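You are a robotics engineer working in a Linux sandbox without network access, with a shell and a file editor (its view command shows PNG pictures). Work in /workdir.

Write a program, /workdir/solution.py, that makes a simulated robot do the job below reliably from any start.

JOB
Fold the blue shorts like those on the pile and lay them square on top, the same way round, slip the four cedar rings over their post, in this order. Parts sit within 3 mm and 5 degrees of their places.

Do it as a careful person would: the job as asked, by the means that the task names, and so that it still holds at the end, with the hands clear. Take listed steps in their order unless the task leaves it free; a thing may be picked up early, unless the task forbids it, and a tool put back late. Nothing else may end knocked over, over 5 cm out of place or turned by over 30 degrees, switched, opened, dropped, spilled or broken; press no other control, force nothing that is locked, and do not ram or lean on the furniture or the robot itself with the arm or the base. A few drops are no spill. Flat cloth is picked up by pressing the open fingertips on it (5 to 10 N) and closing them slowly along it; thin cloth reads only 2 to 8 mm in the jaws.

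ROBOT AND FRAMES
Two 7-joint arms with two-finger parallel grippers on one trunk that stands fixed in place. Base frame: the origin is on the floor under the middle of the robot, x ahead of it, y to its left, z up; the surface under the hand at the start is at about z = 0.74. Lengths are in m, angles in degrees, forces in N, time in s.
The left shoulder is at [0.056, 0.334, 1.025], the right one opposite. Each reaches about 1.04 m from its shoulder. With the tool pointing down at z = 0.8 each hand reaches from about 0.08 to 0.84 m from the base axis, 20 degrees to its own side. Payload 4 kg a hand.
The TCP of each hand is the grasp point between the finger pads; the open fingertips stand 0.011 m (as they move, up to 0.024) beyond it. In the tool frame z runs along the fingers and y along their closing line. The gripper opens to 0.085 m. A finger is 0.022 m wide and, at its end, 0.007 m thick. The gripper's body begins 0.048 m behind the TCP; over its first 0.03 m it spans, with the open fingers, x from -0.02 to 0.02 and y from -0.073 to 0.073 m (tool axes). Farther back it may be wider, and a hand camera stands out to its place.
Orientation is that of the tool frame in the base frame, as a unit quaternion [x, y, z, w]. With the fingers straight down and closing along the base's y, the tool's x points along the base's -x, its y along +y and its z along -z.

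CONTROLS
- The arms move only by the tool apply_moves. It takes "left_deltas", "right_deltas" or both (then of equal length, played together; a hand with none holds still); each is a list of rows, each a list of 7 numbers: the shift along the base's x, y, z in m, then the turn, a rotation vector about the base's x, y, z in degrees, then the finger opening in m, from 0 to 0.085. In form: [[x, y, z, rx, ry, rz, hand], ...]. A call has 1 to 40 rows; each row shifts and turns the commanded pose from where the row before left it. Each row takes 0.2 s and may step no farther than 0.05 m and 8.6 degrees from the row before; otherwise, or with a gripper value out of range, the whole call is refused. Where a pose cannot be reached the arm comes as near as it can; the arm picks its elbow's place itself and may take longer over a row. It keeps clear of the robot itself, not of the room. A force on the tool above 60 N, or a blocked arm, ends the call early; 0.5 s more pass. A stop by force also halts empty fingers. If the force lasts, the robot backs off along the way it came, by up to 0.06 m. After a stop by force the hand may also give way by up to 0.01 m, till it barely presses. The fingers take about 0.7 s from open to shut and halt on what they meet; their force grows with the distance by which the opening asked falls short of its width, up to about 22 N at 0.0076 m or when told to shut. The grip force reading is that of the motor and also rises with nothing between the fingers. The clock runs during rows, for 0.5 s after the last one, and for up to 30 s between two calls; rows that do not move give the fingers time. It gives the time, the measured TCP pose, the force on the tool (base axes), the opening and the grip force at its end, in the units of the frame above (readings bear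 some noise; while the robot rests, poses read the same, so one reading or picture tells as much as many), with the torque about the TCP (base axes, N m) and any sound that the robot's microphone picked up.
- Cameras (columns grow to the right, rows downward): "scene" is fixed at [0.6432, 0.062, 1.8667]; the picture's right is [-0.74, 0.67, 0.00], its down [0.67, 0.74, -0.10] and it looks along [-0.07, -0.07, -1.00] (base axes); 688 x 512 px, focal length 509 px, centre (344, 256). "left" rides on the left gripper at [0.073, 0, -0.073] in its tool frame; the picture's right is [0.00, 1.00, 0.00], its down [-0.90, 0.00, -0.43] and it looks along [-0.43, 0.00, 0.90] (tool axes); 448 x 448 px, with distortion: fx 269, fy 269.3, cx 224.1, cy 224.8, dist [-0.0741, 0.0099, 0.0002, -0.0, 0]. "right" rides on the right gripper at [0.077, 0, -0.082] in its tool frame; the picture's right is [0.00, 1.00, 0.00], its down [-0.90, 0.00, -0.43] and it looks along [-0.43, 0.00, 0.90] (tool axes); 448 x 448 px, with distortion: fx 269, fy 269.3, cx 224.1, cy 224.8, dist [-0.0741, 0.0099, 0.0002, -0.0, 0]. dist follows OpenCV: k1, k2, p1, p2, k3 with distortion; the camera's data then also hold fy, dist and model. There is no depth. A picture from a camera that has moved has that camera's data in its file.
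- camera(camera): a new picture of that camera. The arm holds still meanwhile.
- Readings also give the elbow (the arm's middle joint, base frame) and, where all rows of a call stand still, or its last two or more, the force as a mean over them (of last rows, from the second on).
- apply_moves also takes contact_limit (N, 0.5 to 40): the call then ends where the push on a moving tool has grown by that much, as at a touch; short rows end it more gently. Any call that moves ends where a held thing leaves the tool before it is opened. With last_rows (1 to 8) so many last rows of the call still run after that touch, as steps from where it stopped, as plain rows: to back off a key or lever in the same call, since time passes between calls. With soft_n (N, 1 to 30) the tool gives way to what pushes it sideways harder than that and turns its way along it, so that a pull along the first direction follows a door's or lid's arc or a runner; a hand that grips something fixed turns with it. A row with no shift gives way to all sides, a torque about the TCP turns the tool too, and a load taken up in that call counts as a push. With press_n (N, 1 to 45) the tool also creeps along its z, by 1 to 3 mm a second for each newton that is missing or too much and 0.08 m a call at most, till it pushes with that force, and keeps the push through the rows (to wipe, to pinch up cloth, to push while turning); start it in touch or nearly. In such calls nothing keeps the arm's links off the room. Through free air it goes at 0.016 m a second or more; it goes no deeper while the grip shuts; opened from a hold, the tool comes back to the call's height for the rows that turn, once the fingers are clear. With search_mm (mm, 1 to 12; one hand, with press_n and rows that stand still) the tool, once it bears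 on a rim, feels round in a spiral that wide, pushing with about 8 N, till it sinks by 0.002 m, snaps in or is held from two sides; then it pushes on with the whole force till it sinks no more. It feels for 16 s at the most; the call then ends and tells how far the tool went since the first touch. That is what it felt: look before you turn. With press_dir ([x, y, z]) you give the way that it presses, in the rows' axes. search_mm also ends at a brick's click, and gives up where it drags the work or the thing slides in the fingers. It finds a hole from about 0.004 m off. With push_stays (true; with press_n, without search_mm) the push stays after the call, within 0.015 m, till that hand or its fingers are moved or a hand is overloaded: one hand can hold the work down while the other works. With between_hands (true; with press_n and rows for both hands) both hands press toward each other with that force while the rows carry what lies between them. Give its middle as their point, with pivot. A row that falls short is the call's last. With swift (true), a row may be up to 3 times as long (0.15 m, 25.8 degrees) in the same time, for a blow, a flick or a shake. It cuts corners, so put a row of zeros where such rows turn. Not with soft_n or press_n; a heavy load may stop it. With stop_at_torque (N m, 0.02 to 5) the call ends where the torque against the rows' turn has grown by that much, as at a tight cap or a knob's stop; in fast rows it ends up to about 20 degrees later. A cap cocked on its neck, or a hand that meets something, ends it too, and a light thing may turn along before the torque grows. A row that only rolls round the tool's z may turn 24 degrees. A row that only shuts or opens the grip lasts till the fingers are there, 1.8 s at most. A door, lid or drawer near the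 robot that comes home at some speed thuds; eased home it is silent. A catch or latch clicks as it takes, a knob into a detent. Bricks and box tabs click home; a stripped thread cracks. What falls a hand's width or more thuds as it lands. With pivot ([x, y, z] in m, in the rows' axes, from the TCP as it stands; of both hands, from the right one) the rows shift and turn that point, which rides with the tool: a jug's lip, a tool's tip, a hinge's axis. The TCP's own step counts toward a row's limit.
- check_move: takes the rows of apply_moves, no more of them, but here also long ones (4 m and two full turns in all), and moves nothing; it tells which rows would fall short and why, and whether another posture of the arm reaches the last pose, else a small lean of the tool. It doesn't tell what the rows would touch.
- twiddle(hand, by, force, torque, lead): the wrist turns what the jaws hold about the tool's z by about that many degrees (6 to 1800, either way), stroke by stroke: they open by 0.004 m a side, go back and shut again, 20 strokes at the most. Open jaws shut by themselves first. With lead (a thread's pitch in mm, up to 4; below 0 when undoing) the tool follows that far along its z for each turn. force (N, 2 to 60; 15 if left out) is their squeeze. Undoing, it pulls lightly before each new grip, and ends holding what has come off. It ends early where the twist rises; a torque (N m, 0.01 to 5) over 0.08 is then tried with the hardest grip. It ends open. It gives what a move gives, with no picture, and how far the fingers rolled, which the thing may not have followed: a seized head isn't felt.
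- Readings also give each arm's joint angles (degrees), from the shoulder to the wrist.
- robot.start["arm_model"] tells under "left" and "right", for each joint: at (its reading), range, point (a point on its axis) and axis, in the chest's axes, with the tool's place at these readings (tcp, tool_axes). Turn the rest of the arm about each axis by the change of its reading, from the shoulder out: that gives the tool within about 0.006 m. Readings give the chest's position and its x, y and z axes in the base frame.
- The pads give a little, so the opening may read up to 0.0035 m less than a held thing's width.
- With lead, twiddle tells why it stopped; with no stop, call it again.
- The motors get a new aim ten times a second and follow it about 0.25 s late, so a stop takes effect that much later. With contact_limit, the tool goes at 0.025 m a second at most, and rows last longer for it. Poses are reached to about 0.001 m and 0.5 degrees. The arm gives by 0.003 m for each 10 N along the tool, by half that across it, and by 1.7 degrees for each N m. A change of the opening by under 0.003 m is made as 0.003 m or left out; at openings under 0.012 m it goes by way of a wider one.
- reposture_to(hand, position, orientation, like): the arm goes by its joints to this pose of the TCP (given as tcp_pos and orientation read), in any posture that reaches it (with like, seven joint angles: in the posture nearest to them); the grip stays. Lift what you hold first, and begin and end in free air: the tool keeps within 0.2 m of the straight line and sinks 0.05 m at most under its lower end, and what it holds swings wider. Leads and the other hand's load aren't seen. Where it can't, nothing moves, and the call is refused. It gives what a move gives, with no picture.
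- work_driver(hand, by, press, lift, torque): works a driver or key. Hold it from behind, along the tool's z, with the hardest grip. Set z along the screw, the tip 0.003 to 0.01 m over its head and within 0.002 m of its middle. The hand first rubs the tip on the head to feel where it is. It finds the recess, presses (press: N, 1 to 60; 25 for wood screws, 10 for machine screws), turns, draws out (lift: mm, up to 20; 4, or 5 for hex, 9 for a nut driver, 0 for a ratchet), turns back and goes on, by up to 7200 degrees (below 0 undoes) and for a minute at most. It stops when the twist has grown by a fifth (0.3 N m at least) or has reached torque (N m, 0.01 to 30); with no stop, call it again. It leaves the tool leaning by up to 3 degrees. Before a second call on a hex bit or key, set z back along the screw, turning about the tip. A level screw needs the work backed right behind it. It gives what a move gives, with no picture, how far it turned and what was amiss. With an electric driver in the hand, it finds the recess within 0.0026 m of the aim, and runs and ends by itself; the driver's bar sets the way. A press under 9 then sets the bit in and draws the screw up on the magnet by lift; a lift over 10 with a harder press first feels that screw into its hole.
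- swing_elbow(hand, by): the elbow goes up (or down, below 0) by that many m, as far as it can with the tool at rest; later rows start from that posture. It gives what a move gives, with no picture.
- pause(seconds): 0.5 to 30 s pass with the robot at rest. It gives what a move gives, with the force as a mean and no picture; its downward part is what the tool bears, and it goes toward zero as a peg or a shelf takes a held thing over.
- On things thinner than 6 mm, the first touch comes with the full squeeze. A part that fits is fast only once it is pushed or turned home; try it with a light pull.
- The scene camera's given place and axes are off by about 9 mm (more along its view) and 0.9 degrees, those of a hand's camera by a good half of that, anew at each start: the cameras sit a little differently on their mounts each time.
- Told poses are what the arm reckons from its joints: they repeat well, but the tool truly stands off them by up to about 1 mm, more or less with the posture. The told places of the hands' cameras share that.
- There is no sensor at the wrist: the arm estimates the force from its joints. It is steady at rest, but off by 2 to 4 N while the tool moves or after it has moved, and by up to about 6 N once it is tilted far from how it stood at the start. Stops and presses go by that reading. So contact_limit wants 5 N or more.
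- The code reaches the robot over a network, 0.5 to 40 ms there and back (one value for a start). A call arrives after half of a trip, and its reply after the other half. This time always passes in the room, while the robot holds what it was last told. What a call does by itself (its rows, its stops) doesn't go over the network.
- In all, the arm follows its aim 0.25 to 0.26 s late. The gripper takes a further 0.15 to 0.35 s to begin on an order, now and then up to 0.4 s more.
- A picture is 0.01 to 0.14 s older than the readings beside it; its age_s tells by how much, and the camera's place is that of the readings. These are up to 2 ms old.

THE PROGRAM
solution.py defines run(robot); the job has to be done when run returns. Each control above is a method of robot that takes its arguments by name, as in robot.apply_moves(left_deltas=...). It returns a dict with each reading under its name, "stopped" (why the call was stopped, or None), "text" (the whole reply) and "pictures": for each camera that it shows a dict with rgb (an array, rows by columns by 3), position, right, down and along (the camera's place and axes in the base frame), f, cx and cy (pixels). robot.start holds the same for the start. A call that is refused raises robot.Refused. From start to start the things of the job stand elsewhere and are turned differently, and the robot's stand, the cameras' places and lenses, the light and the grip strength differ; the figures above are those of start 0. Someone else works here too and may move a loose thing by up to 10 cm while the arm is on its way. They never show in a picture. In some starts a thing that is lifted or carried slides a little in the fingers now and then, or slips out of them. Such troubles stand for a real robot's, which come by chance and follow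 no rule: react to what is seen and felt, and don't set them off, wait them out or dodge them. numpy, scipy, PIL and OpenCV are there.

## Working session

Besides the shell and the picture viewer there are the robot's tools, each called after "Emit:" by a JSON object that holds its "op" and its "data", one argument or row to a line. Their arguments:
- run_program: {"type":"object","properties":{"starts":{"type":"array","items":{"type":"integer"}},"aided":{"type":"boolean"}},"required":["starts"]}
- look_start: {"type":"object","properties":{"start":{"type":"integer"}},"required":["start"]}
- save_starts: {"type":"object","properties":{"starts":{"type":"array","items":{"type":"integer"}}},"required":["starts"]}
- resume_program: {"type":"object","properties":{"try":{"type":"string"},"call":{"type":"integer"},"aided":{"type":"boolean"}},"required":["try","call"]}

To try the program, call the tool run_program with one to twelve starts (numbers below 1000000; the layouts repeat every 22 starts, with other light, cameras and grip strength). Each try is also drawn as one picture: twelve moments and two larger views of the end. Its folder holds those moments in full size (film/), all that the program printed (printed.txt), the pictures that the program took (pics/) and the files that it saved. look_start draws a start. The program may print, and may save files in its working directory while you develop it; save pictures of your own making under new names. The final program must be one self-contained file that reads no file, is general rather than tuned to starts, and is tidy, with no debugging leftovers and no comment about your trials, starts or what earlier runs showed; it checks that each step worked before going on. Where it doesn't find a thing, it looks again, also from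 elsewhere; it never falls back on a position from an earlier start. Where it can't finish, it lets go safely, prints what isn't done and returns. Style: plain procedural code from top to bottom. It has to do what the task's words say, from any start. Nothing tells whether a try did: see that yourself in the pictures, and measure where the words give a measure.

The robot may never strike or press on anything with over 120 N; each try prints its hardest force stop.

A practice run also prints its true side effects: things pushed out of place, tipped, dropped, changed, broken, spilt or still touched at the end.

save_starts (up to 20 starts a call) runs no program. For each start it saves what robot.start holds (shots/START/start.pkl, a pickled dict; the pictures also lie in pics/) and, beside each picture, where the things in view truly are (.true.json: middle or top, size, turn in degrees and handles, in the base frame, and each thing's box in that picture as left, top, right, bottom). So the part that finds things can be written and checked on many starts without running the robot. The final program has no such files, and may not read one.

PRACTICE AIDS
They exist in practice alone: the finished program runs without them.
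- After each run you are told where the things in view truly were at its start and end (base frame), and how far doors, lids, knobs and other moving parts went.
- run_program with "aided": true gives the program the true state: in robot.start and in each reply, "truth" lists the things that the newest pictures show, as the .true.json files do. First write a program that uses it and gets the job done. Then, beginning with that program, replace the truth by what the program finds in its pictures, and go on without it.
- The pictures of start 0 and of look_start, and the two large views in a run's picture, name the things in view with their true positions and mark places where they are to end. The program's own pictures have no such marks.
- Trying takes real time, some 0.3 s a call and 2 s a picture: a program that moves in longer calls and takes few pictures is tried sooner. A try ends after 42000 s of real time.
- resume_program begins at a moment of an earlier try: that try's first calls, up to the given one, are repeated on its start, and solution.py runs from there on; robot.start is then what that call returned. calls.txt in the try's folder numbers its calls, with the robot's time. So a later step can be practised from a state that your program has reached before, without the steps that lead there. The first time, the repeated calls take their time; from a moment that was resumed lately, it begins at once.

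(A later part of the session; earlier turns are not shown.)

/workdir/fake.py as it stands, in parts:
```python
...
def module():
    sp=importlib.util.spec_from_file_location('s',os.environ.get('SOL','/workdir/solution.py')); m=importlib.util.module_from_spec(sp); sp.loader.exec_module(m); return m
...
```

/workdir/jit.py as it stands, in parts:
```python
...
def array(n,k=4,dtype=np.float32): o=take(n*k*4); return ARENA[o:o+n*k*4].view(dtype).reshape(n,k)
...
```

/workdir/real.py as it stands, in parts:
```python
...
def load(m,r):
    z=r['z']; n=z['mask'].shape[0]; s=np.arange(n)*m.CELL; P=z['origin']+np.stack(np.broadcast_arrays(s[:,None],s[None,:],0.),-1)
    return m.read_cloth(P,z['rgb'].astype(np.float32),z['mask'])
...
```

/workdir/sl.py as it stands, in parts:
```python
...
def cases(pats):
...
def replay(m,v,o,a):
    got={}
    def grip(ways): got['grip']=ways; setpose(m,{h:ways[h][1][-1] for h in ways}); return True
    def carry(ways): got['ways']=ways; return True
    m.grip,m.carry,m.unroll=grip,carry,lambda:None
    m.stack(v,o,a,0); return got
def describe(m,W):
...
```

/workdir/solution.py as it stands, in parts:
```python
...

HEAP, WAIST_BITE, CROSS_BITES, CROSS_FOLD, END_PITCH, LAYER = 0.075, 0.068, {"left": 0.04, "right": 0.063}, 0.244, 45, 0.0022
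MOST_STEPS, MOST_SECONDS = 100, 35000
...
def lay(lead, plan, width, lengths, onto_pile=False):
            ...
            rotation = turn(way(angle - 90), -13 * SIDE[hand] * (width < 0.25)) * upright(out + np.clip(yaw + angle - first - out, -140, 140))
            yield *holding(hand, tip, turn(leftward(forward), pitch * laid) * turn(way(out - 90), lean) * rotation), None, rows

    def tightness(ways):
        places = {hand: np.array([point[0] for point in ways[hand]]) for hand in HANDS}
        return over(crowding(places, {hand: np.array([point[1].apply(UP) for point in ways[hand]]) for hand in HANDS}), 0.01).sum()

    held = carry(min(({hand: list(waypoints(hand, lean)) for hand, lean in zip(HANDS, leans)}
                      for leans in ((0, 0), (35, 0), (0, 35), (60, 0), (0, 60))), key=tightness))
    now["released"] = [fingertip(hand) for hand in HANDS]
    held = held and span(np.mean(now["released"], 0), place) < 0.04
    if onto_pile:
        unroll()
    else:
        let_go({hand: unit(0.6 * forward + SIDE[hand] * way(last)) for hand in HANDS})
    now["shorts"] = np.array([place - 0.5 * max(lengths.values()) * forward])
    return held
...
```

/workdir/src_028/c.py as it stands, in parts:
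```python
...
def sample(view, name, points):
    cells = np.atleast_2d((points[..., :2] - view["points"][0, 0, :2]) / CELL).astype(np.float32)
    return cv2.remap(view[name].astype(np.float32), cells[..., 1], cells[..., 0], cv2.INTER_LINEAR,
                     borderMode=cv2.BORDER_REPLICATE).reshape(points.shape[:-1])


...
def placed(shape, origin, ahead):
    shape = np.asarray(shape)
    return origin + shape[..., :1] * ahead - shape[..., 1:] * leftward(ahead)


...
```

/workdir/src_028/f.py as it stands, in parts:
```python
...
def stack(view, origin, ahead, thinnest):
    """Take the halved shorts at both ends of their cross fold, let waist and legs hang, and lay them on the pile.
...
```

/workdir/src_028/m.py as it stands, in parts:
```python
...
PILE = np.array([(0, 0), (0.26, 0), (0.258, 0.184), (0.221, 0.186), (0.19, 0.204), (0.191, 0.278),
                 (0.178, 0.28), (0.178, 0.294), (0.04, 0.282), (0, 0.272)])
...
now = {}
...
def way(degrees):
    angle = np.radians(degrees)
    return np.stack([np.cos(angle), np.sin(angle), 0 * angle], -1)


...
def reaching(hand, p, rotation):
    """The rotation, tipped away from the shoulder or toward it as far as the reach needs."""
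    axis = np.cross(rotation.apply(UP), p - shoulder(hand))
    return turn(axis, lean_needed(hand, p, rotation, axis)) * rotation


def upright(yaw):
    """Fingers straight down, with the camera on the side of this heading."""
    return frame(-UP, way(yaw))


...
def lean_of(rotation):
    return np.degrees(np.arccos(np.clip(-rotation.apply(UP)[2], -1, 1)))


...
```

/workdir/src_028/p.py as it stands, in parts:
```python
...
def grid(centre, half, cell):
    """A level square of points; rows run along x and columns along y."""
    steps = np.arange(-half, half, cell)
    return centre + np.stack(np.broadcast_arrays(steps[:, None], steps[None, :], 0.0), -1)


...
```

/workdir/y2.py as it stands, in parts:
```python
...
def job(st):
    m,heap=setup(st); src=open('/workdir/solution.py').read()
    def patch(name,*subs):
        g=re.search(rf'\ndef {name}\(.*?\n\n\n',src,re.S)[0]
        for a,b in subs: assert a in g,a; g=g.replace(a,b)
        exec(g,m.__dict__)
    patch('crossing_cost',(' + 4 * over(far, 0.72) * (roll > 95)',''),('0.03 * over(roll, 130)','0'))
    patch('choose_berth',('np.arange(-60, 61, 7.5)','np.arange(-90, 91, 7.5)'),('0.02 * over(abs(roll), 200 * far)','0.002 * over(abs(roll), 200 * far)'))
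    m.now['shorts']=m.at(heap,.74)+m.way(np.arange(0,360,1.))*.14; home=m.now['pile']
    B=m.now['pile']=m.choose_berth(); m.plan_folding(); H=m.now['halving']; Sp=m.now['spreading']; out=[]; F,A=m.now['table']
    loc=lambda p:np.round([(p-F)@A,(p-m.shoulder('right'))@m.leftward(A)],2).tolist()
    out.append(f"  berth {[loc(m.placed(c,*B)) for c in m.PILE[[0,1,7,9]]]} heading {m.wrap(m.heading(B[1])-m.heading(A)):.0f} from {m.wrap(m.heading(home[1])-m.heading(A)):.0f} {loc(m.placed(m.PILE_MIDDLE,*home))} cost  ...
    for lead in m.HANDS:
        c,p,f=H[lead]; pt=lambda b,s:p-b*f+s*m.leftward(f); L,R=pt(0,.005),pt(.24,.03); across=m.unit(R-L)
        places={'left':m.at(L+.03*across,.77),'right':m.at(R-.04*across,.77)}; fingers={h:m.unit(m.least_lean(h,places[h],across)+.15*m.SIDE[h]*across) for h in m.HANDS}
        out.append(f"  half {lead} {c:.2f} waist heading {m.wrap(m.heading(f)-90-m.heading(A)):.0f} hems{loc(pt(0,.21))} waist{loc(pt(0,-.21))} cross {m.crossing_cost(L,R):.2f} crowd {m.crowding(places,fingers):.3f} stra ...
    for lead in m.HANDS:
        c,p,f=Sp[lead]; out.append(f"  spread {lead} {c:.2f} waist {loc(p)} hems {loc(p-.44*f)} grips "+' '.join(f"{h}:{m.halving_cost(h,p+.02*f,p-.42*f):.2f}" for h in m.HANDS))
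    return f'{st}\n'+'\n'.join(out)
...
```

```bash
cd /workdir; export OMP_NUM_THREADS=1; cat > sl2.py <<'EOF'
import sys,os,re,numpy as np
src=open('solution.py').read()
for tag,leans,pitch in (('0/45','((0, 0),)',45),('0/25','((0, 0),)',25),('0/10','((0, 0),)',10),('20/45','((20, 0),)',45),('35/45','((35, 0),)',45),('35/15','((35, 0),)',15)):
    open('/tmp/sol_t.py','w').write(src.replace('((0, 0), (35, 0), (0, 35), (60, 0), (0, 60))',leans).replace('0.244, 45,',f'0.244, {pitch},'))
    os.environ['SOL']='/tmp/sol_t.py'
    import sl
    for name,m,v,o,a in sl.cases(sys.argv[1:]):
        g=sl.replay(m,v,o,a); D=sl.describe(m,g['ways'])
        print(f'{tag:6}',name,[int(x.split()[2]) for x in D],D[-1][14:])
EOF
python sl2.py 029_start5030 029_start5026 027_start5023 027_start5019 026_start5004 026_start5007 026_start5008 | sort -s -k2,2
```

```text
0/45   026_5004 [0, 0, 0, 0, 0, 0, 0, 30, 128] | l d0.89 pitch  41 roll -26 twist  24 sl   9 | r d0.47 pitch  45 roll   9 twist  -9 sl 151
0/25   026_5004 [0, 0, 0, 0, 0, 0, 0, 10, 85] | l d0.89 pitch  23 roll -31 twist  14 sl   9 | r d0.48 pitch  25 roll  12 twist  -5 sl 178
0/10   026_5004 [0, 0, 0, 0, 0, 0, 0, 0, 31] | l d0.89 pitch  10 roll -34 twist   6 sl  11 | r d0.48 pitch  10 roll  13 twist  -2 sl 175
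0/45   026_5007 [20, 0, 0, 0, 0, 0, 0, 0, 0] | l d0.82 pitch  47 roll  -5 twist   3 sl   3 | r d0.89 pitch  41 roll  30 twist -20 sl  14
0/45   026_5007 [23, 0, 0, 0, 0, 0, 0, 0, 0] | l d0.82 pitch  47 roll  -5 twist   3 sl   6 | r d0.90 pitch  41 roll  31 twist -21 sl  11
0/25   026_5007 [20, 0, 0, 0, 0, 0, 0, 0, 0] | l d0.82 pitch  34 roll   1 twist  -3 sl  16 | r d0.89 pitch  24 roll  34 twist  -9 sl  12
0/25   026_5007 [23, 0, 0, 0, 0, 0, 0, 0, 0] | l d0.82 pitch  33 roll  -0 twist  -2 sl   8 | r d0.90 pitch  24 roll  36 twist  -9 sl   9
0/10   026_5007 [20, 0, 0, 0, 0, 0, 0, 0, 0] | l d0.82 pitch  25 roll   7 twist  -5 sl  17 | r d0.89 pitch  11 roll  35 twist  -0 sl  12
0/10   026_5007 [23, 0, 0, 0, 0, 0, 0, 0, 0] | l d0.82 pitch  24 roll   5 twist  -4 sl   9 | r d0.90 pitch  11 roll  37 twist  -1 sl   9
0/45   026_5008 [18, 0, 0, 0, 0, 0, 0, 0, 0] | l d0.72 pitch  45 roll -10 twist   8 sl 188 | r d0.79 pitch  45 roll  13 twist  -5 sl 114
0/25   026_5008 [18, 0, 0, 0, 0, 0, 0, 0, 0] | l d0.72 pitch  25 roll -12 twist   4 sl 101 | r d0.79 pitch  25 roll  14 twist  -0 sl  61
0/10   026_5008 [18, 0, 0, 0, 0, 0, 0, 0, 0] | l d0.73 pitch  10 roll -13 twist   1 sl  23 | r d0.80 pitch  10 roll  14 twist   4 sl   8
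0/45   027_5019 [0, 0, 0, 0, 0, 0, 0, 41, 145] | l d0.86 pitch  42 roll -22 twist  21 sl  16 | r d0.43 pitch  45 roll   9 twist  -9 sl 164
0/25   027_5019 [0, 0, 0, 0, 0, 0, 0, 28, 94] | l d0.86 pitch  24 roll -24 twist  11 sl   5 | r d0.43 pitch  25 roll  12 twist  -5 sl 194
0/10   027_5019 [0, 0, 0, 0, 0, 0, 0, 0, 33] | l d0.86 pitch  11 roll -27 twist   5 sl   5 | r d0.43 pitch  10 roll  13 twist  -2 sl 194
0/45   027_5023 [14, 0, 0, 0, 0, 0, 0, 0, 0] | l d0.72 pitch  45 roll -10 twist   8 sl 143 | r d0.78 pitch  45 roll  13 twist  -5 sl  84
0/25   027_5023 [14, 0, 0, 0, 0, 0, 0, 0, 0] | l d0.73 pitch  25 roll -12 twist   4 sl  68 | r d0.78 pitch  25 roll  14 twist  -0 sl  57
0/10   027_5023 [14, 0, 0, 0, 0, 0, 0, 0, 0] | l d0.73 pitch  12 roll -12 twist   1 sl  10 | r d0.78 pitch  10 roll  14 twist   3 sl  24
0/45   029_5026 [0, 0, 0, 0, 0, 0, 0, 26, 133] | l d0.87 pitch  44 roll -20 twist  20 sl   9 | r d0.43 pitch  45 roll   9 twist  -9 sl 172
0/25   029_5026 [0, 0, 0, 0, 0, 0, 0, 5, 82] | l d0.87 pitch  26 roll -26 twist  12 sl  10 | r d0.43 pitch  25 roll  12 twist  -5 sl 190
0/10   029_5026 [0, 0, 0, 0, 0, 0, 0, 0, 24] | l d0.87 pitch  13 roll -30 twist   5 sl  13 | r d0.44 pitch  10 roll  13 twist  -2 sl 197
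0/45   029_5030 [23, 0, 0, 0, 0, 0, 0, 0, 0] | l d0.73 pitch  45 roll -10 twist   8 sl 134 | r d0.83 pitch  45 roll  13 twist  -5 sl  39
0/25   029_5030 [23, 0, 0, 0, 0, 0, 0, 0, 0] | l d0.74 pitch  25 roll -12 twist   4 sl  59 | r d0.83 pitch  25 roll  14 twist  -1 sl   7
0/10   029_5030 [23, 0, 0, 0, 0, 0, 0, 0, 0] | l d0.74 pitch  12 roll -12 twist   1 sl   1 | r d0.83 pitch  13 roll  19 twist   2 sl   4
20/45  026_5004 [0, 0, 0, 0, 0, 0, 0, 41, 123] | l d0.89 pitch  45 roll -25 twist  26 sl   7 | r d0.47 pitch  45 roll   9 twist  -9 sl 151
35/45  026_5004 [0, 0, 0, 0, 0, 0, 0, 47, 105] | l d0.89 pitch  48 roll -31 twist  33 sl  54 | r d0.47 pitch  45 roll   9 twist  -9 sl 151
35/15  026_5004 [0, 0, 0, 0, 0, 0, 0, 0, 62] | l d0.89 pitch  18 roll -45 twist  12 sl  67 | r d0.48 pitch  15 roll  13 twist  -3 sl 179
20/45  026_5007 [5, 0, 0, 0, 0, 0, 0, 0, 0] | l d0.82 pitch  58 roll   2 twist  -1 sl  54 | r d0.89 pitch  41 roll  30 twist -20 sl  14
20/45  026_5007 [0, 0, 0, 0, 0, 0, 0, 0, 0] | l d0.81 pitch  58 roll   2 twist  -1 sl  57 | r d0.90 pitch  41 roll  31 twist -21 sl  11
35/45  026_5007 [0, 0, 0, 0, 0, 0, 0, 0, 0] | l d0.81 pitch  68 roll   9 twist -10 sl 109 | r d0.89 pitch  41 roll  30 twist -20 sl  14
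35/45  026_5007 [0, 0, 0, 0, 0, 0, 0, 0, 0] | l d0.81 pitch  68 roll   9 twist -10 sl 112 | r d0.90 pitch  41 roll  31 twist -21 sl  11
35/15  026_5007 [0, 0, 0, 0, 0, 0, 0, 0, 0] | l d0.82 pitch  38 roll  13 twist  -4 sl  74 | r d0.89 pitch  15 roll  35 twist  -3 sl  13
35/15  026_5007 [0, 0, 0, 0, 0, 0, 0, 0, 0] | l d0.81 pitch  38 roll  12 twist  -4 sl  77 | r d0.90 pitch  15 roll  37 twist  -4 sl  10
20/45  026_5008 [0, 0, 0, 0, 0, 0, 0, 0, 0] | l d0.71 pitch  64 roll  -5 twist   8 sl 197 | r d0.79 pitch  45 roll  13 twist  -5 sl 114
35/45  026_5008 [0, 0, 0, 0, 0, 0, 0, 0, 0] | l d0.71 pitch  79 roll  -1 twist   6 sl 122 | r d0.79 pitch  45 roll  13 twist  -5 sl 114
35/15  026_5008 [0, 0, 0, 0, 0, 0, 0, 0, 0] | l d0.72 pitch  49 roll  -4 twist   5 sl 220 | r d0.80 pitch  15 roll  14 twist   2 sl  27
20/45  027_5019 [0, 0, 0, 0, 0, 0, 0, 57, 138] | l d0.86 pitch  47 roll -22 twist  23 sl  23 | r d0.43 pitch  45 roll   9 twist  -9 sl 164
35/45  027_5019 [0, 0, 0, 0, 0, 0, 0, 51, 98] | l d0.85 pitch  48 roll -30 twist  33 sl  89 | r d0.43 pitch  45 roll   9 twist  -9 sl 164
35/15  027_5019 [0, 0, 0, 0, 0, 0, 0, 0, 65] | l d0.85 pitch  18 roll -45 twist  12 sl 102 | r d0.43 pitch  15 roll  13 twist  -3 sl 196
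20/45  027_5023 [0, 0, 0, 0, 0, 0, 0, 0, 0] | l d0.72 pitch  63 roll  -2 twist   4 sl 205 | r d0.78 pitch  45 roll  13 twist  -5 sl  84
35/45  027_5023 [0, 0, 0, 0, 0, 0, 0, 0, 0] | l d0.72 pitch  77 roll   3 twist   0 sl 141 | r d0.78 pitch  45 roll  13 twist  -5 sl  84
35/15  027_5023 [0, 0, 0, 0, 0, 0, 0, 0, 0] | l d0.72 pitch  47 roll   2 twist   1 sl 200 | r d0.78 pitch  15 roll  14 twist   2 sl  36
20/45  029_5026 [0, 0, 0, 0, 0, 0, 0, 39, 133] | l d0.87 pitch  49 roll -21 twist  23 sl  25 | r d0.43 pitch  45 roll   9 twist  -9 sl 172
35/45  029_5026 [0, 0, 0, 0, 0, 0, 0, 35, 83] | l d0.87 pitch  52 roll -29 twist  34 sl  87 | r d0.43 pitch  45 roll   9 twist  -9 sl 172
35/15  029_5026 [0, 0, 0, 0, 0, 0, 0, 0, 51] | l d0.87 pitch  22 roll -44 twist  14 sl  90 | r d0.44 pitch  15 roll  13 twist  -3 sl 201
20/45  029_5030 [0, 0, 0, 0, 0, 0, 0, 0, 0] | l d0.73 pitch  63 roll  -2 twist   5 sl 206 | r d0.83 pitch  45 roll  13 twist  -5 sl  39
35/45  029_5030 [0, 0, 0, 0, 0, 0, 0, 0, 0] | l d0.73 pitch  77 roll   3 twist   0 sl 145 | r d0.83 pitch  45 roll  13 twist  -5 sl  39
35/15  029_5030 [0, 0, 0, 0, 0, 0, 0, 0, 0] | l d0.73 pitch  47 roll   2 twist   1 sl 191 | r d0.83 pitch  17 roll  18 twist   1 sl   5
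```

```bash
cd /workdir; export OMP_NUM_THREADS=1; python - <<'EOF'
import re,glob,numpy as np
from fake import module
m=module(); m.now['shoulder']={'left':np.array([.057,.334,1.025]),'right':np.array([.057,-.334,1.025])}; m.now['pile']=(np.array([5,5,0.]),m.way(0))
stops={}
for d in sorted(glob.glob('runs/02[679]_*')):
    L=open(d+'/log.txt').read().split('\n'); op=None; out=[]; st=int(d[-4:])%22; cr='+' if st in(2,7,13,14) else '-' if st in(3,10,20) else ' '
    for i,l in enumerate(L):
        g=re.match(r'> (open_out|spread|halve|stack|fetch|take_up)',l)
        if g: op=g[1]
        if l.startswith('< grip'):
            blk=[x for x in L[i-3:i] if ' t=' in x]
            for x in blk:
                s=re.search(r"stopped in row.*?: (.{22})",x)
                if s: stops.setdefault((op,s[1],l),[]).append(d[-4:])
            if l.endswith('True') and op in('stack','halve'):
                t=[float(re.search(r't=([\d.]+)',x)[1]) for x in L[i-2:i]]; out.append(f"{op[:2]}:{t[1]-t[0]:.1f}s"+str([round(float(x)*1000,1) for x in re.findall(r' g([\d.]+)',L[i-1])]))
        if l.startswith('< lay') and cr!=' ' and op!='stack':
            x=L[i-2]; P=re.findall(r'([lr]):(\[.*?\]) lean(\d+)',x)
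            if len(P)==2: out.append(op[:2]+'('+' '.join(f"{a}/{m.lean_of(m.reaching({'l':'left','r':'right'}[h],np.array(eval(p)),m.upright(0))):.0f}" for h,p,a in P)+')')
    print(cr,d[-4:],*out)
for k,v in stops.items(): print(k,v)
EOF
```

```text
  5000 ha:3.6s[6.0, 2.8] st:6.3s[3.6, 5.6]
+ 5001 op(60/24 47/46) sp(1/0 2/4) ha:3.6s[2.3, 3.6] ha(1/0 60/46) st:6.3s[3.6, 8.1] op(0/0 18/18) op(60/30 34/32) sp(0/0 4/4) ha:3.0s[6.0, 4.8] ha(0/0 59/46) st:6.5s[7.5, 3.6]
  5002 ha:6.7s[4.2, 3.4] st:2.1s[7.6, 4.9] ha:2.2s[4.9, 10.3] st:3.8s[5.7, 6.8]
  5003 ha:2.9s[6.9, 4.0] st:6.6s[5.9, 4.0]
- 5004 op(14/14 5/6) sp(16/16 51/46) ha:2.5s[4.4, 9.2] ha(19/18 1/0) st:6.5s[4.8, 4.0] op(12/12 6/6) op(10/10 8/8) op(26/24 0/0) op(39/40 41/36) op(12/12 7/6)
  5005 ha:3.6s[8.0, 3.2] st:6.3s[3.2, 10.8] ha:3.4s[10.1, 4.7] st:6.4s[7.2, 8.0]
  5006 ha:6.7s[3.3, 5.5] st:6.6s[3.5, 6.8]
+ 5007 op(61/24 41/40) sp(1/0 12/12) op(2/2 40/38) op(2/2 40/38) op(60/20 48/46) op(60/12 48/44) sp(0/0 14/14) ha:2.9s[6.8, 3.6] ha(0/0 59/44) st:2.6s[2.4, 3.2] st:6.6s[7.2, 9.6] op(9/8 34/32)
+ 5008 op(60/26 30/30) sp(1/0 4/4) op(25/24 59/46) op(17/16 50/46) op(61/18 48/44) sp(1/0 6/6) ha:3.4s[4.6, 9.9] ha(1/0 60/42) st:6.5s[7.2, 10.3] op(60/22 50/48) op(13/0 29/30) op(60/16 0/0)
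  5009 ha:3.2s[5.2, 3.0] st:6.3s[7.8, 7.0]
  5010 ha:3.0s[4.0, 4.0] st:3.4s[3.3, 5.0]
  5011 ha:6.7s[5.6, 4.8]
  5012 ha:2.9s[4.0, 2.9] st:6.6s[6.7, 10.9]
  5013 ha:2.4s[4.5, 2.9]
- 5014 op(18/18 17/16) sp(11/10 60/44) sp(9/8 60/48) op(16/16 14/14) op(60/14 16/14) sp(0/0 1/0) op(8/10 60/44) op(8/8 60/44) op(8/8 60/44) sp(1/0 1/0) op(8/8 60/44)
  5015 ha:2.7s[4.5, 2.5] st:2.1s[5.6, 10.1] ha:3.4s[4.5, 3.6] st:3.1s[4.5, 8.7]
  5016 ha:3.3s[3.5, 4.7] ha:2.0s[23.0, 5.9]
  5017 ha:6.5s[3.4, 6.5] st:6.7s[5.3, 6.5]
+ 5018 op(60/22 45/42) sp(1/0 8/8) op(61/0 32/30) sp(0/0 10/8) ha:4.4s[3.9, 8.5] ha(0/0 60/46) op(60/34 38/36) op(5/4 32/30) op(61/2 42/38) op(60/0 38/36) op(60/20 50/46) op(1/0 41/38)
- 5019 op(16/14 13/12) sp(12/12 46/42) ha:2.9s[4.9, 4.0] ha(11/10 0/0) st:3.3s[18.7, 5.6] op(10/10 4/4) op(14/14 46/44) sp(1/2 1/0) op(0/0 0/0) sp(0/0 1/0) ha:3.2s[4.0, 10.4] ha(10/10 1/0)
  5020 ha:4.0s[4.4, 4.4] st:6.7s[6.4, 8.0]
  5021 ha:3.6s[3.6, 2.8] ha:3.5s[6.8, 11.6]
  5022 ha:3.6s[6.7, 2.9] st:6.5s[8.4, 6.7] ha:3.3s[3.1, 9.1] st:6.3s[7.2, 4.3]
+ 5023 op(60/24 46/44) sp(1/0 4/6) ha:3.7s[4.1, 5.1] ha(0/0 59/42) st:2.5s[4.1, 9.2] op(35/16 47/44) op(1/0 60/26) op(1/0 24/22) op(35/20 40/38) op(0/0 24/22)
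  5024 ha:2.5s[4.0, 2.5] st:6.4s[5.5, 7.2] ha:3.5s[5.5, 4.0] st:6.4s[2.5, 6.1]
  5025 ha:3.6s[4.1, 10.4] st:4.8s[6.4, 9.9]
- 5026 op(12/12 6/6) sp(10/10 60/48) op(18/18 16/14) op(60/14 13/12) sp(0/0 1/0) ha:6.3s[3.7, 5.3] ha(35/8 1/0) st:6.4s[21.6, 7.6] op(50/48 46/42)
  5027 ha:2.3s[5.9, 2.8] st:6.5s[7.3, 8.8]
  5028 ha:2.6s[4.4, 2.0] st:6.5s[6.4, 11.6]
+ 5029 op(61/24 42/42) sp(1/0 10/10) op(61/22 47/44) op(6/6 40/38) sp(0/0 10/10) op(60/4 40/36) sp(0/0 12/12) ha:3.6s[5.7, 9.2] ha(1/0 60/48)
+ 5030 op(60/24 44/42) sp(0/0 8/8) op(60/0 25/22) sp(0/0 8/10) ha:6.5s[4.8, 3.6] ha(1/0 60/42) st:2.7s[3.6, 6.8] op(0/0 24/24)
  5031 ha:3.0s[4.4, 2.3] st:6.4s[6.1, 6.1]
  5032 ha:2.7s[4.3, 2.9] st:3.8s[5.8, 9.4]
  5033 ha:2.7s[5.7, 2.4] st:3.3s[3.2, 6.5]
  5034 ha:2.5s[16.3, 2.6] st:2.9s[4.8, 6.1]
  5035 ha:3.3s[3.6, 4.7] ha:3.7s[3.6, 5.0] st:6.7s[7.6, 4.0]
('halve', 'the held thing left th', '< grip True') ['5012', '5015', '5016', '5028', '5031', '5032', '5033']
('spread', 'the arm was blocked; t', '< grip False') ['5014']
('stack', 'the held thing left th', '< grip True') ['5015', '5023']
('halve', 'the held thing left th', '< grip False') ['5029']
```

```bash
cd /workdir; export OMP_NUM_THREADS=1; cat > pv.py <<'EOF'
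# the pile after each stroke, with the fitted outline
import sys,re,glob,pickle,cv2,numpy as np
from fake import module
m=module(); rows=[]
for a in sys.argv[1:]:
    d='runs/'+a; L=open(d+'/log.txt').read().split('\n'); ims=[]; op='start'
    for i,l in enumerate(L):
        if re.match('> (drag|push)',l): op=l[2:6]
        if l.startswith('> stack') or l=='TIME': break
        if l.startswith('PILE '):
            k=int([x for x in L[:i] if x.startswith('VIEW')][-1].split()[1]); z=np.load(f'{d}/v{k:02d}.npz'); P=m.grid(z['origin']+[.6,.6,0],.6,m.CELL)
            mid=np.array(eval(re.findall(r'\[.*?\]',l)[0])); ah=m.way(float(l.split('] ')[1].split()[0])); o=mid-m.placed(m.PILE_MIDDLE,0,ah)
            X=np.arange(.32,-.06,-1/850); Y=np.arange(-.06,.35,1/850); Q=m.placed(np.stack(np.broadcast_arrays(X[:,None],Y[None,:]),-1),o,ah)
            v=dict(points=P); im=[]
            for c in (2,1,0): v['c']=z['rgb'][...,c]; im.append(np.clip(m.sample(v,'c',Q)*1.4,0,255))
            im=np.ascontiguousarray(np.stack(im,-1).astype(np.uint8)); cv2.polylines(im,[np.int32(np.c_[(m.PILE[:,1]+.06)*850,(.32-m.PILE[:,0])*850])],True,(0,0,255),1)
            cv2.putText(im,f'{a[-4:]}.{k} {op}',(2,14),0,.5,(0,255,255),1,cv2.LINE_AA); ims.append(im); op='-'
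    ims=ims[:5]; rows.append(np.hstack(ims+[ims[0]*0]*(5-len(ims))))
cv2.imwrite('v/a.png',np.vstack(rows))
EOF
python pv.py 029_start5026 027_start5019 027_start5014 026_start5004; grep -h -A8 "^> drag" runs/029_start5026/log.txt | cut -c1-200 | grep -v "^VIEW\|^<" | head -20
```

```text
> drag real=1629 [[0.276, -0.473, 0.74], [0.998, 0.056, 0.0]]
   move t=274.4 real=1656 r:[0.284, -0.992, 0.8] lean0 F[0.5, -0.6, -0.6] g0.0805 
   MOVE! t=276.0 real=1661 r:[0.284, -0.993, 0.784] lean0 F[-0.9, 0.4, 2.8] g0.0805 ["stopped in row 1 (right hand): the force on the tool changed by as much as was asked; the commanded pose now lies 
   move t=281.4 real=1692 r:[0.354, -0.788, 0.78] lean2 F[-6.5, -11.5, 27.9] g0.0828 
   MOVE! t=283.2 real=1700 r:[0.354, -0.774, 0.878] lean0 F[-0.6, 0.3, -1.1] g0.0835 
PILE [0.355, -0.787, 0.74] -18.21 guess [0.356, -0.774, 0.74] -19.27
> drag real=1708 [[0.276, -0.473, 0.74], [0.998, 0.056, 0.0]]
   move t=288.8 real=1719 r:[0.354, -0.788, 0.799] lean0 F[-0.8, 0.1, 0.8] g0.0807 
   MOVE! t=290.4 real=1727 r:[0.355, -0.787, 0.784] lean0 F[-1.8, -0.3, 1.6] g0.0807 ["stopped in row 1 (right hand): the force on the tool changed by as much as was asked; the commanded pose now lies
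   move t=295.2 real=1758 r:[0.411, -0.622, 0.781] lean2 F[-4.0, -13.6, 26.0] g0.0835 
   move t=296.5 real=1766 r:[0.41, -0.61, 0.884] lean0 F[0.0, -0.4, -1.5] g0.0851 
PILE [0.409, -0.618, 0.74] 5.38 guess [0.411, -0.61, 0.74] 3.23
```

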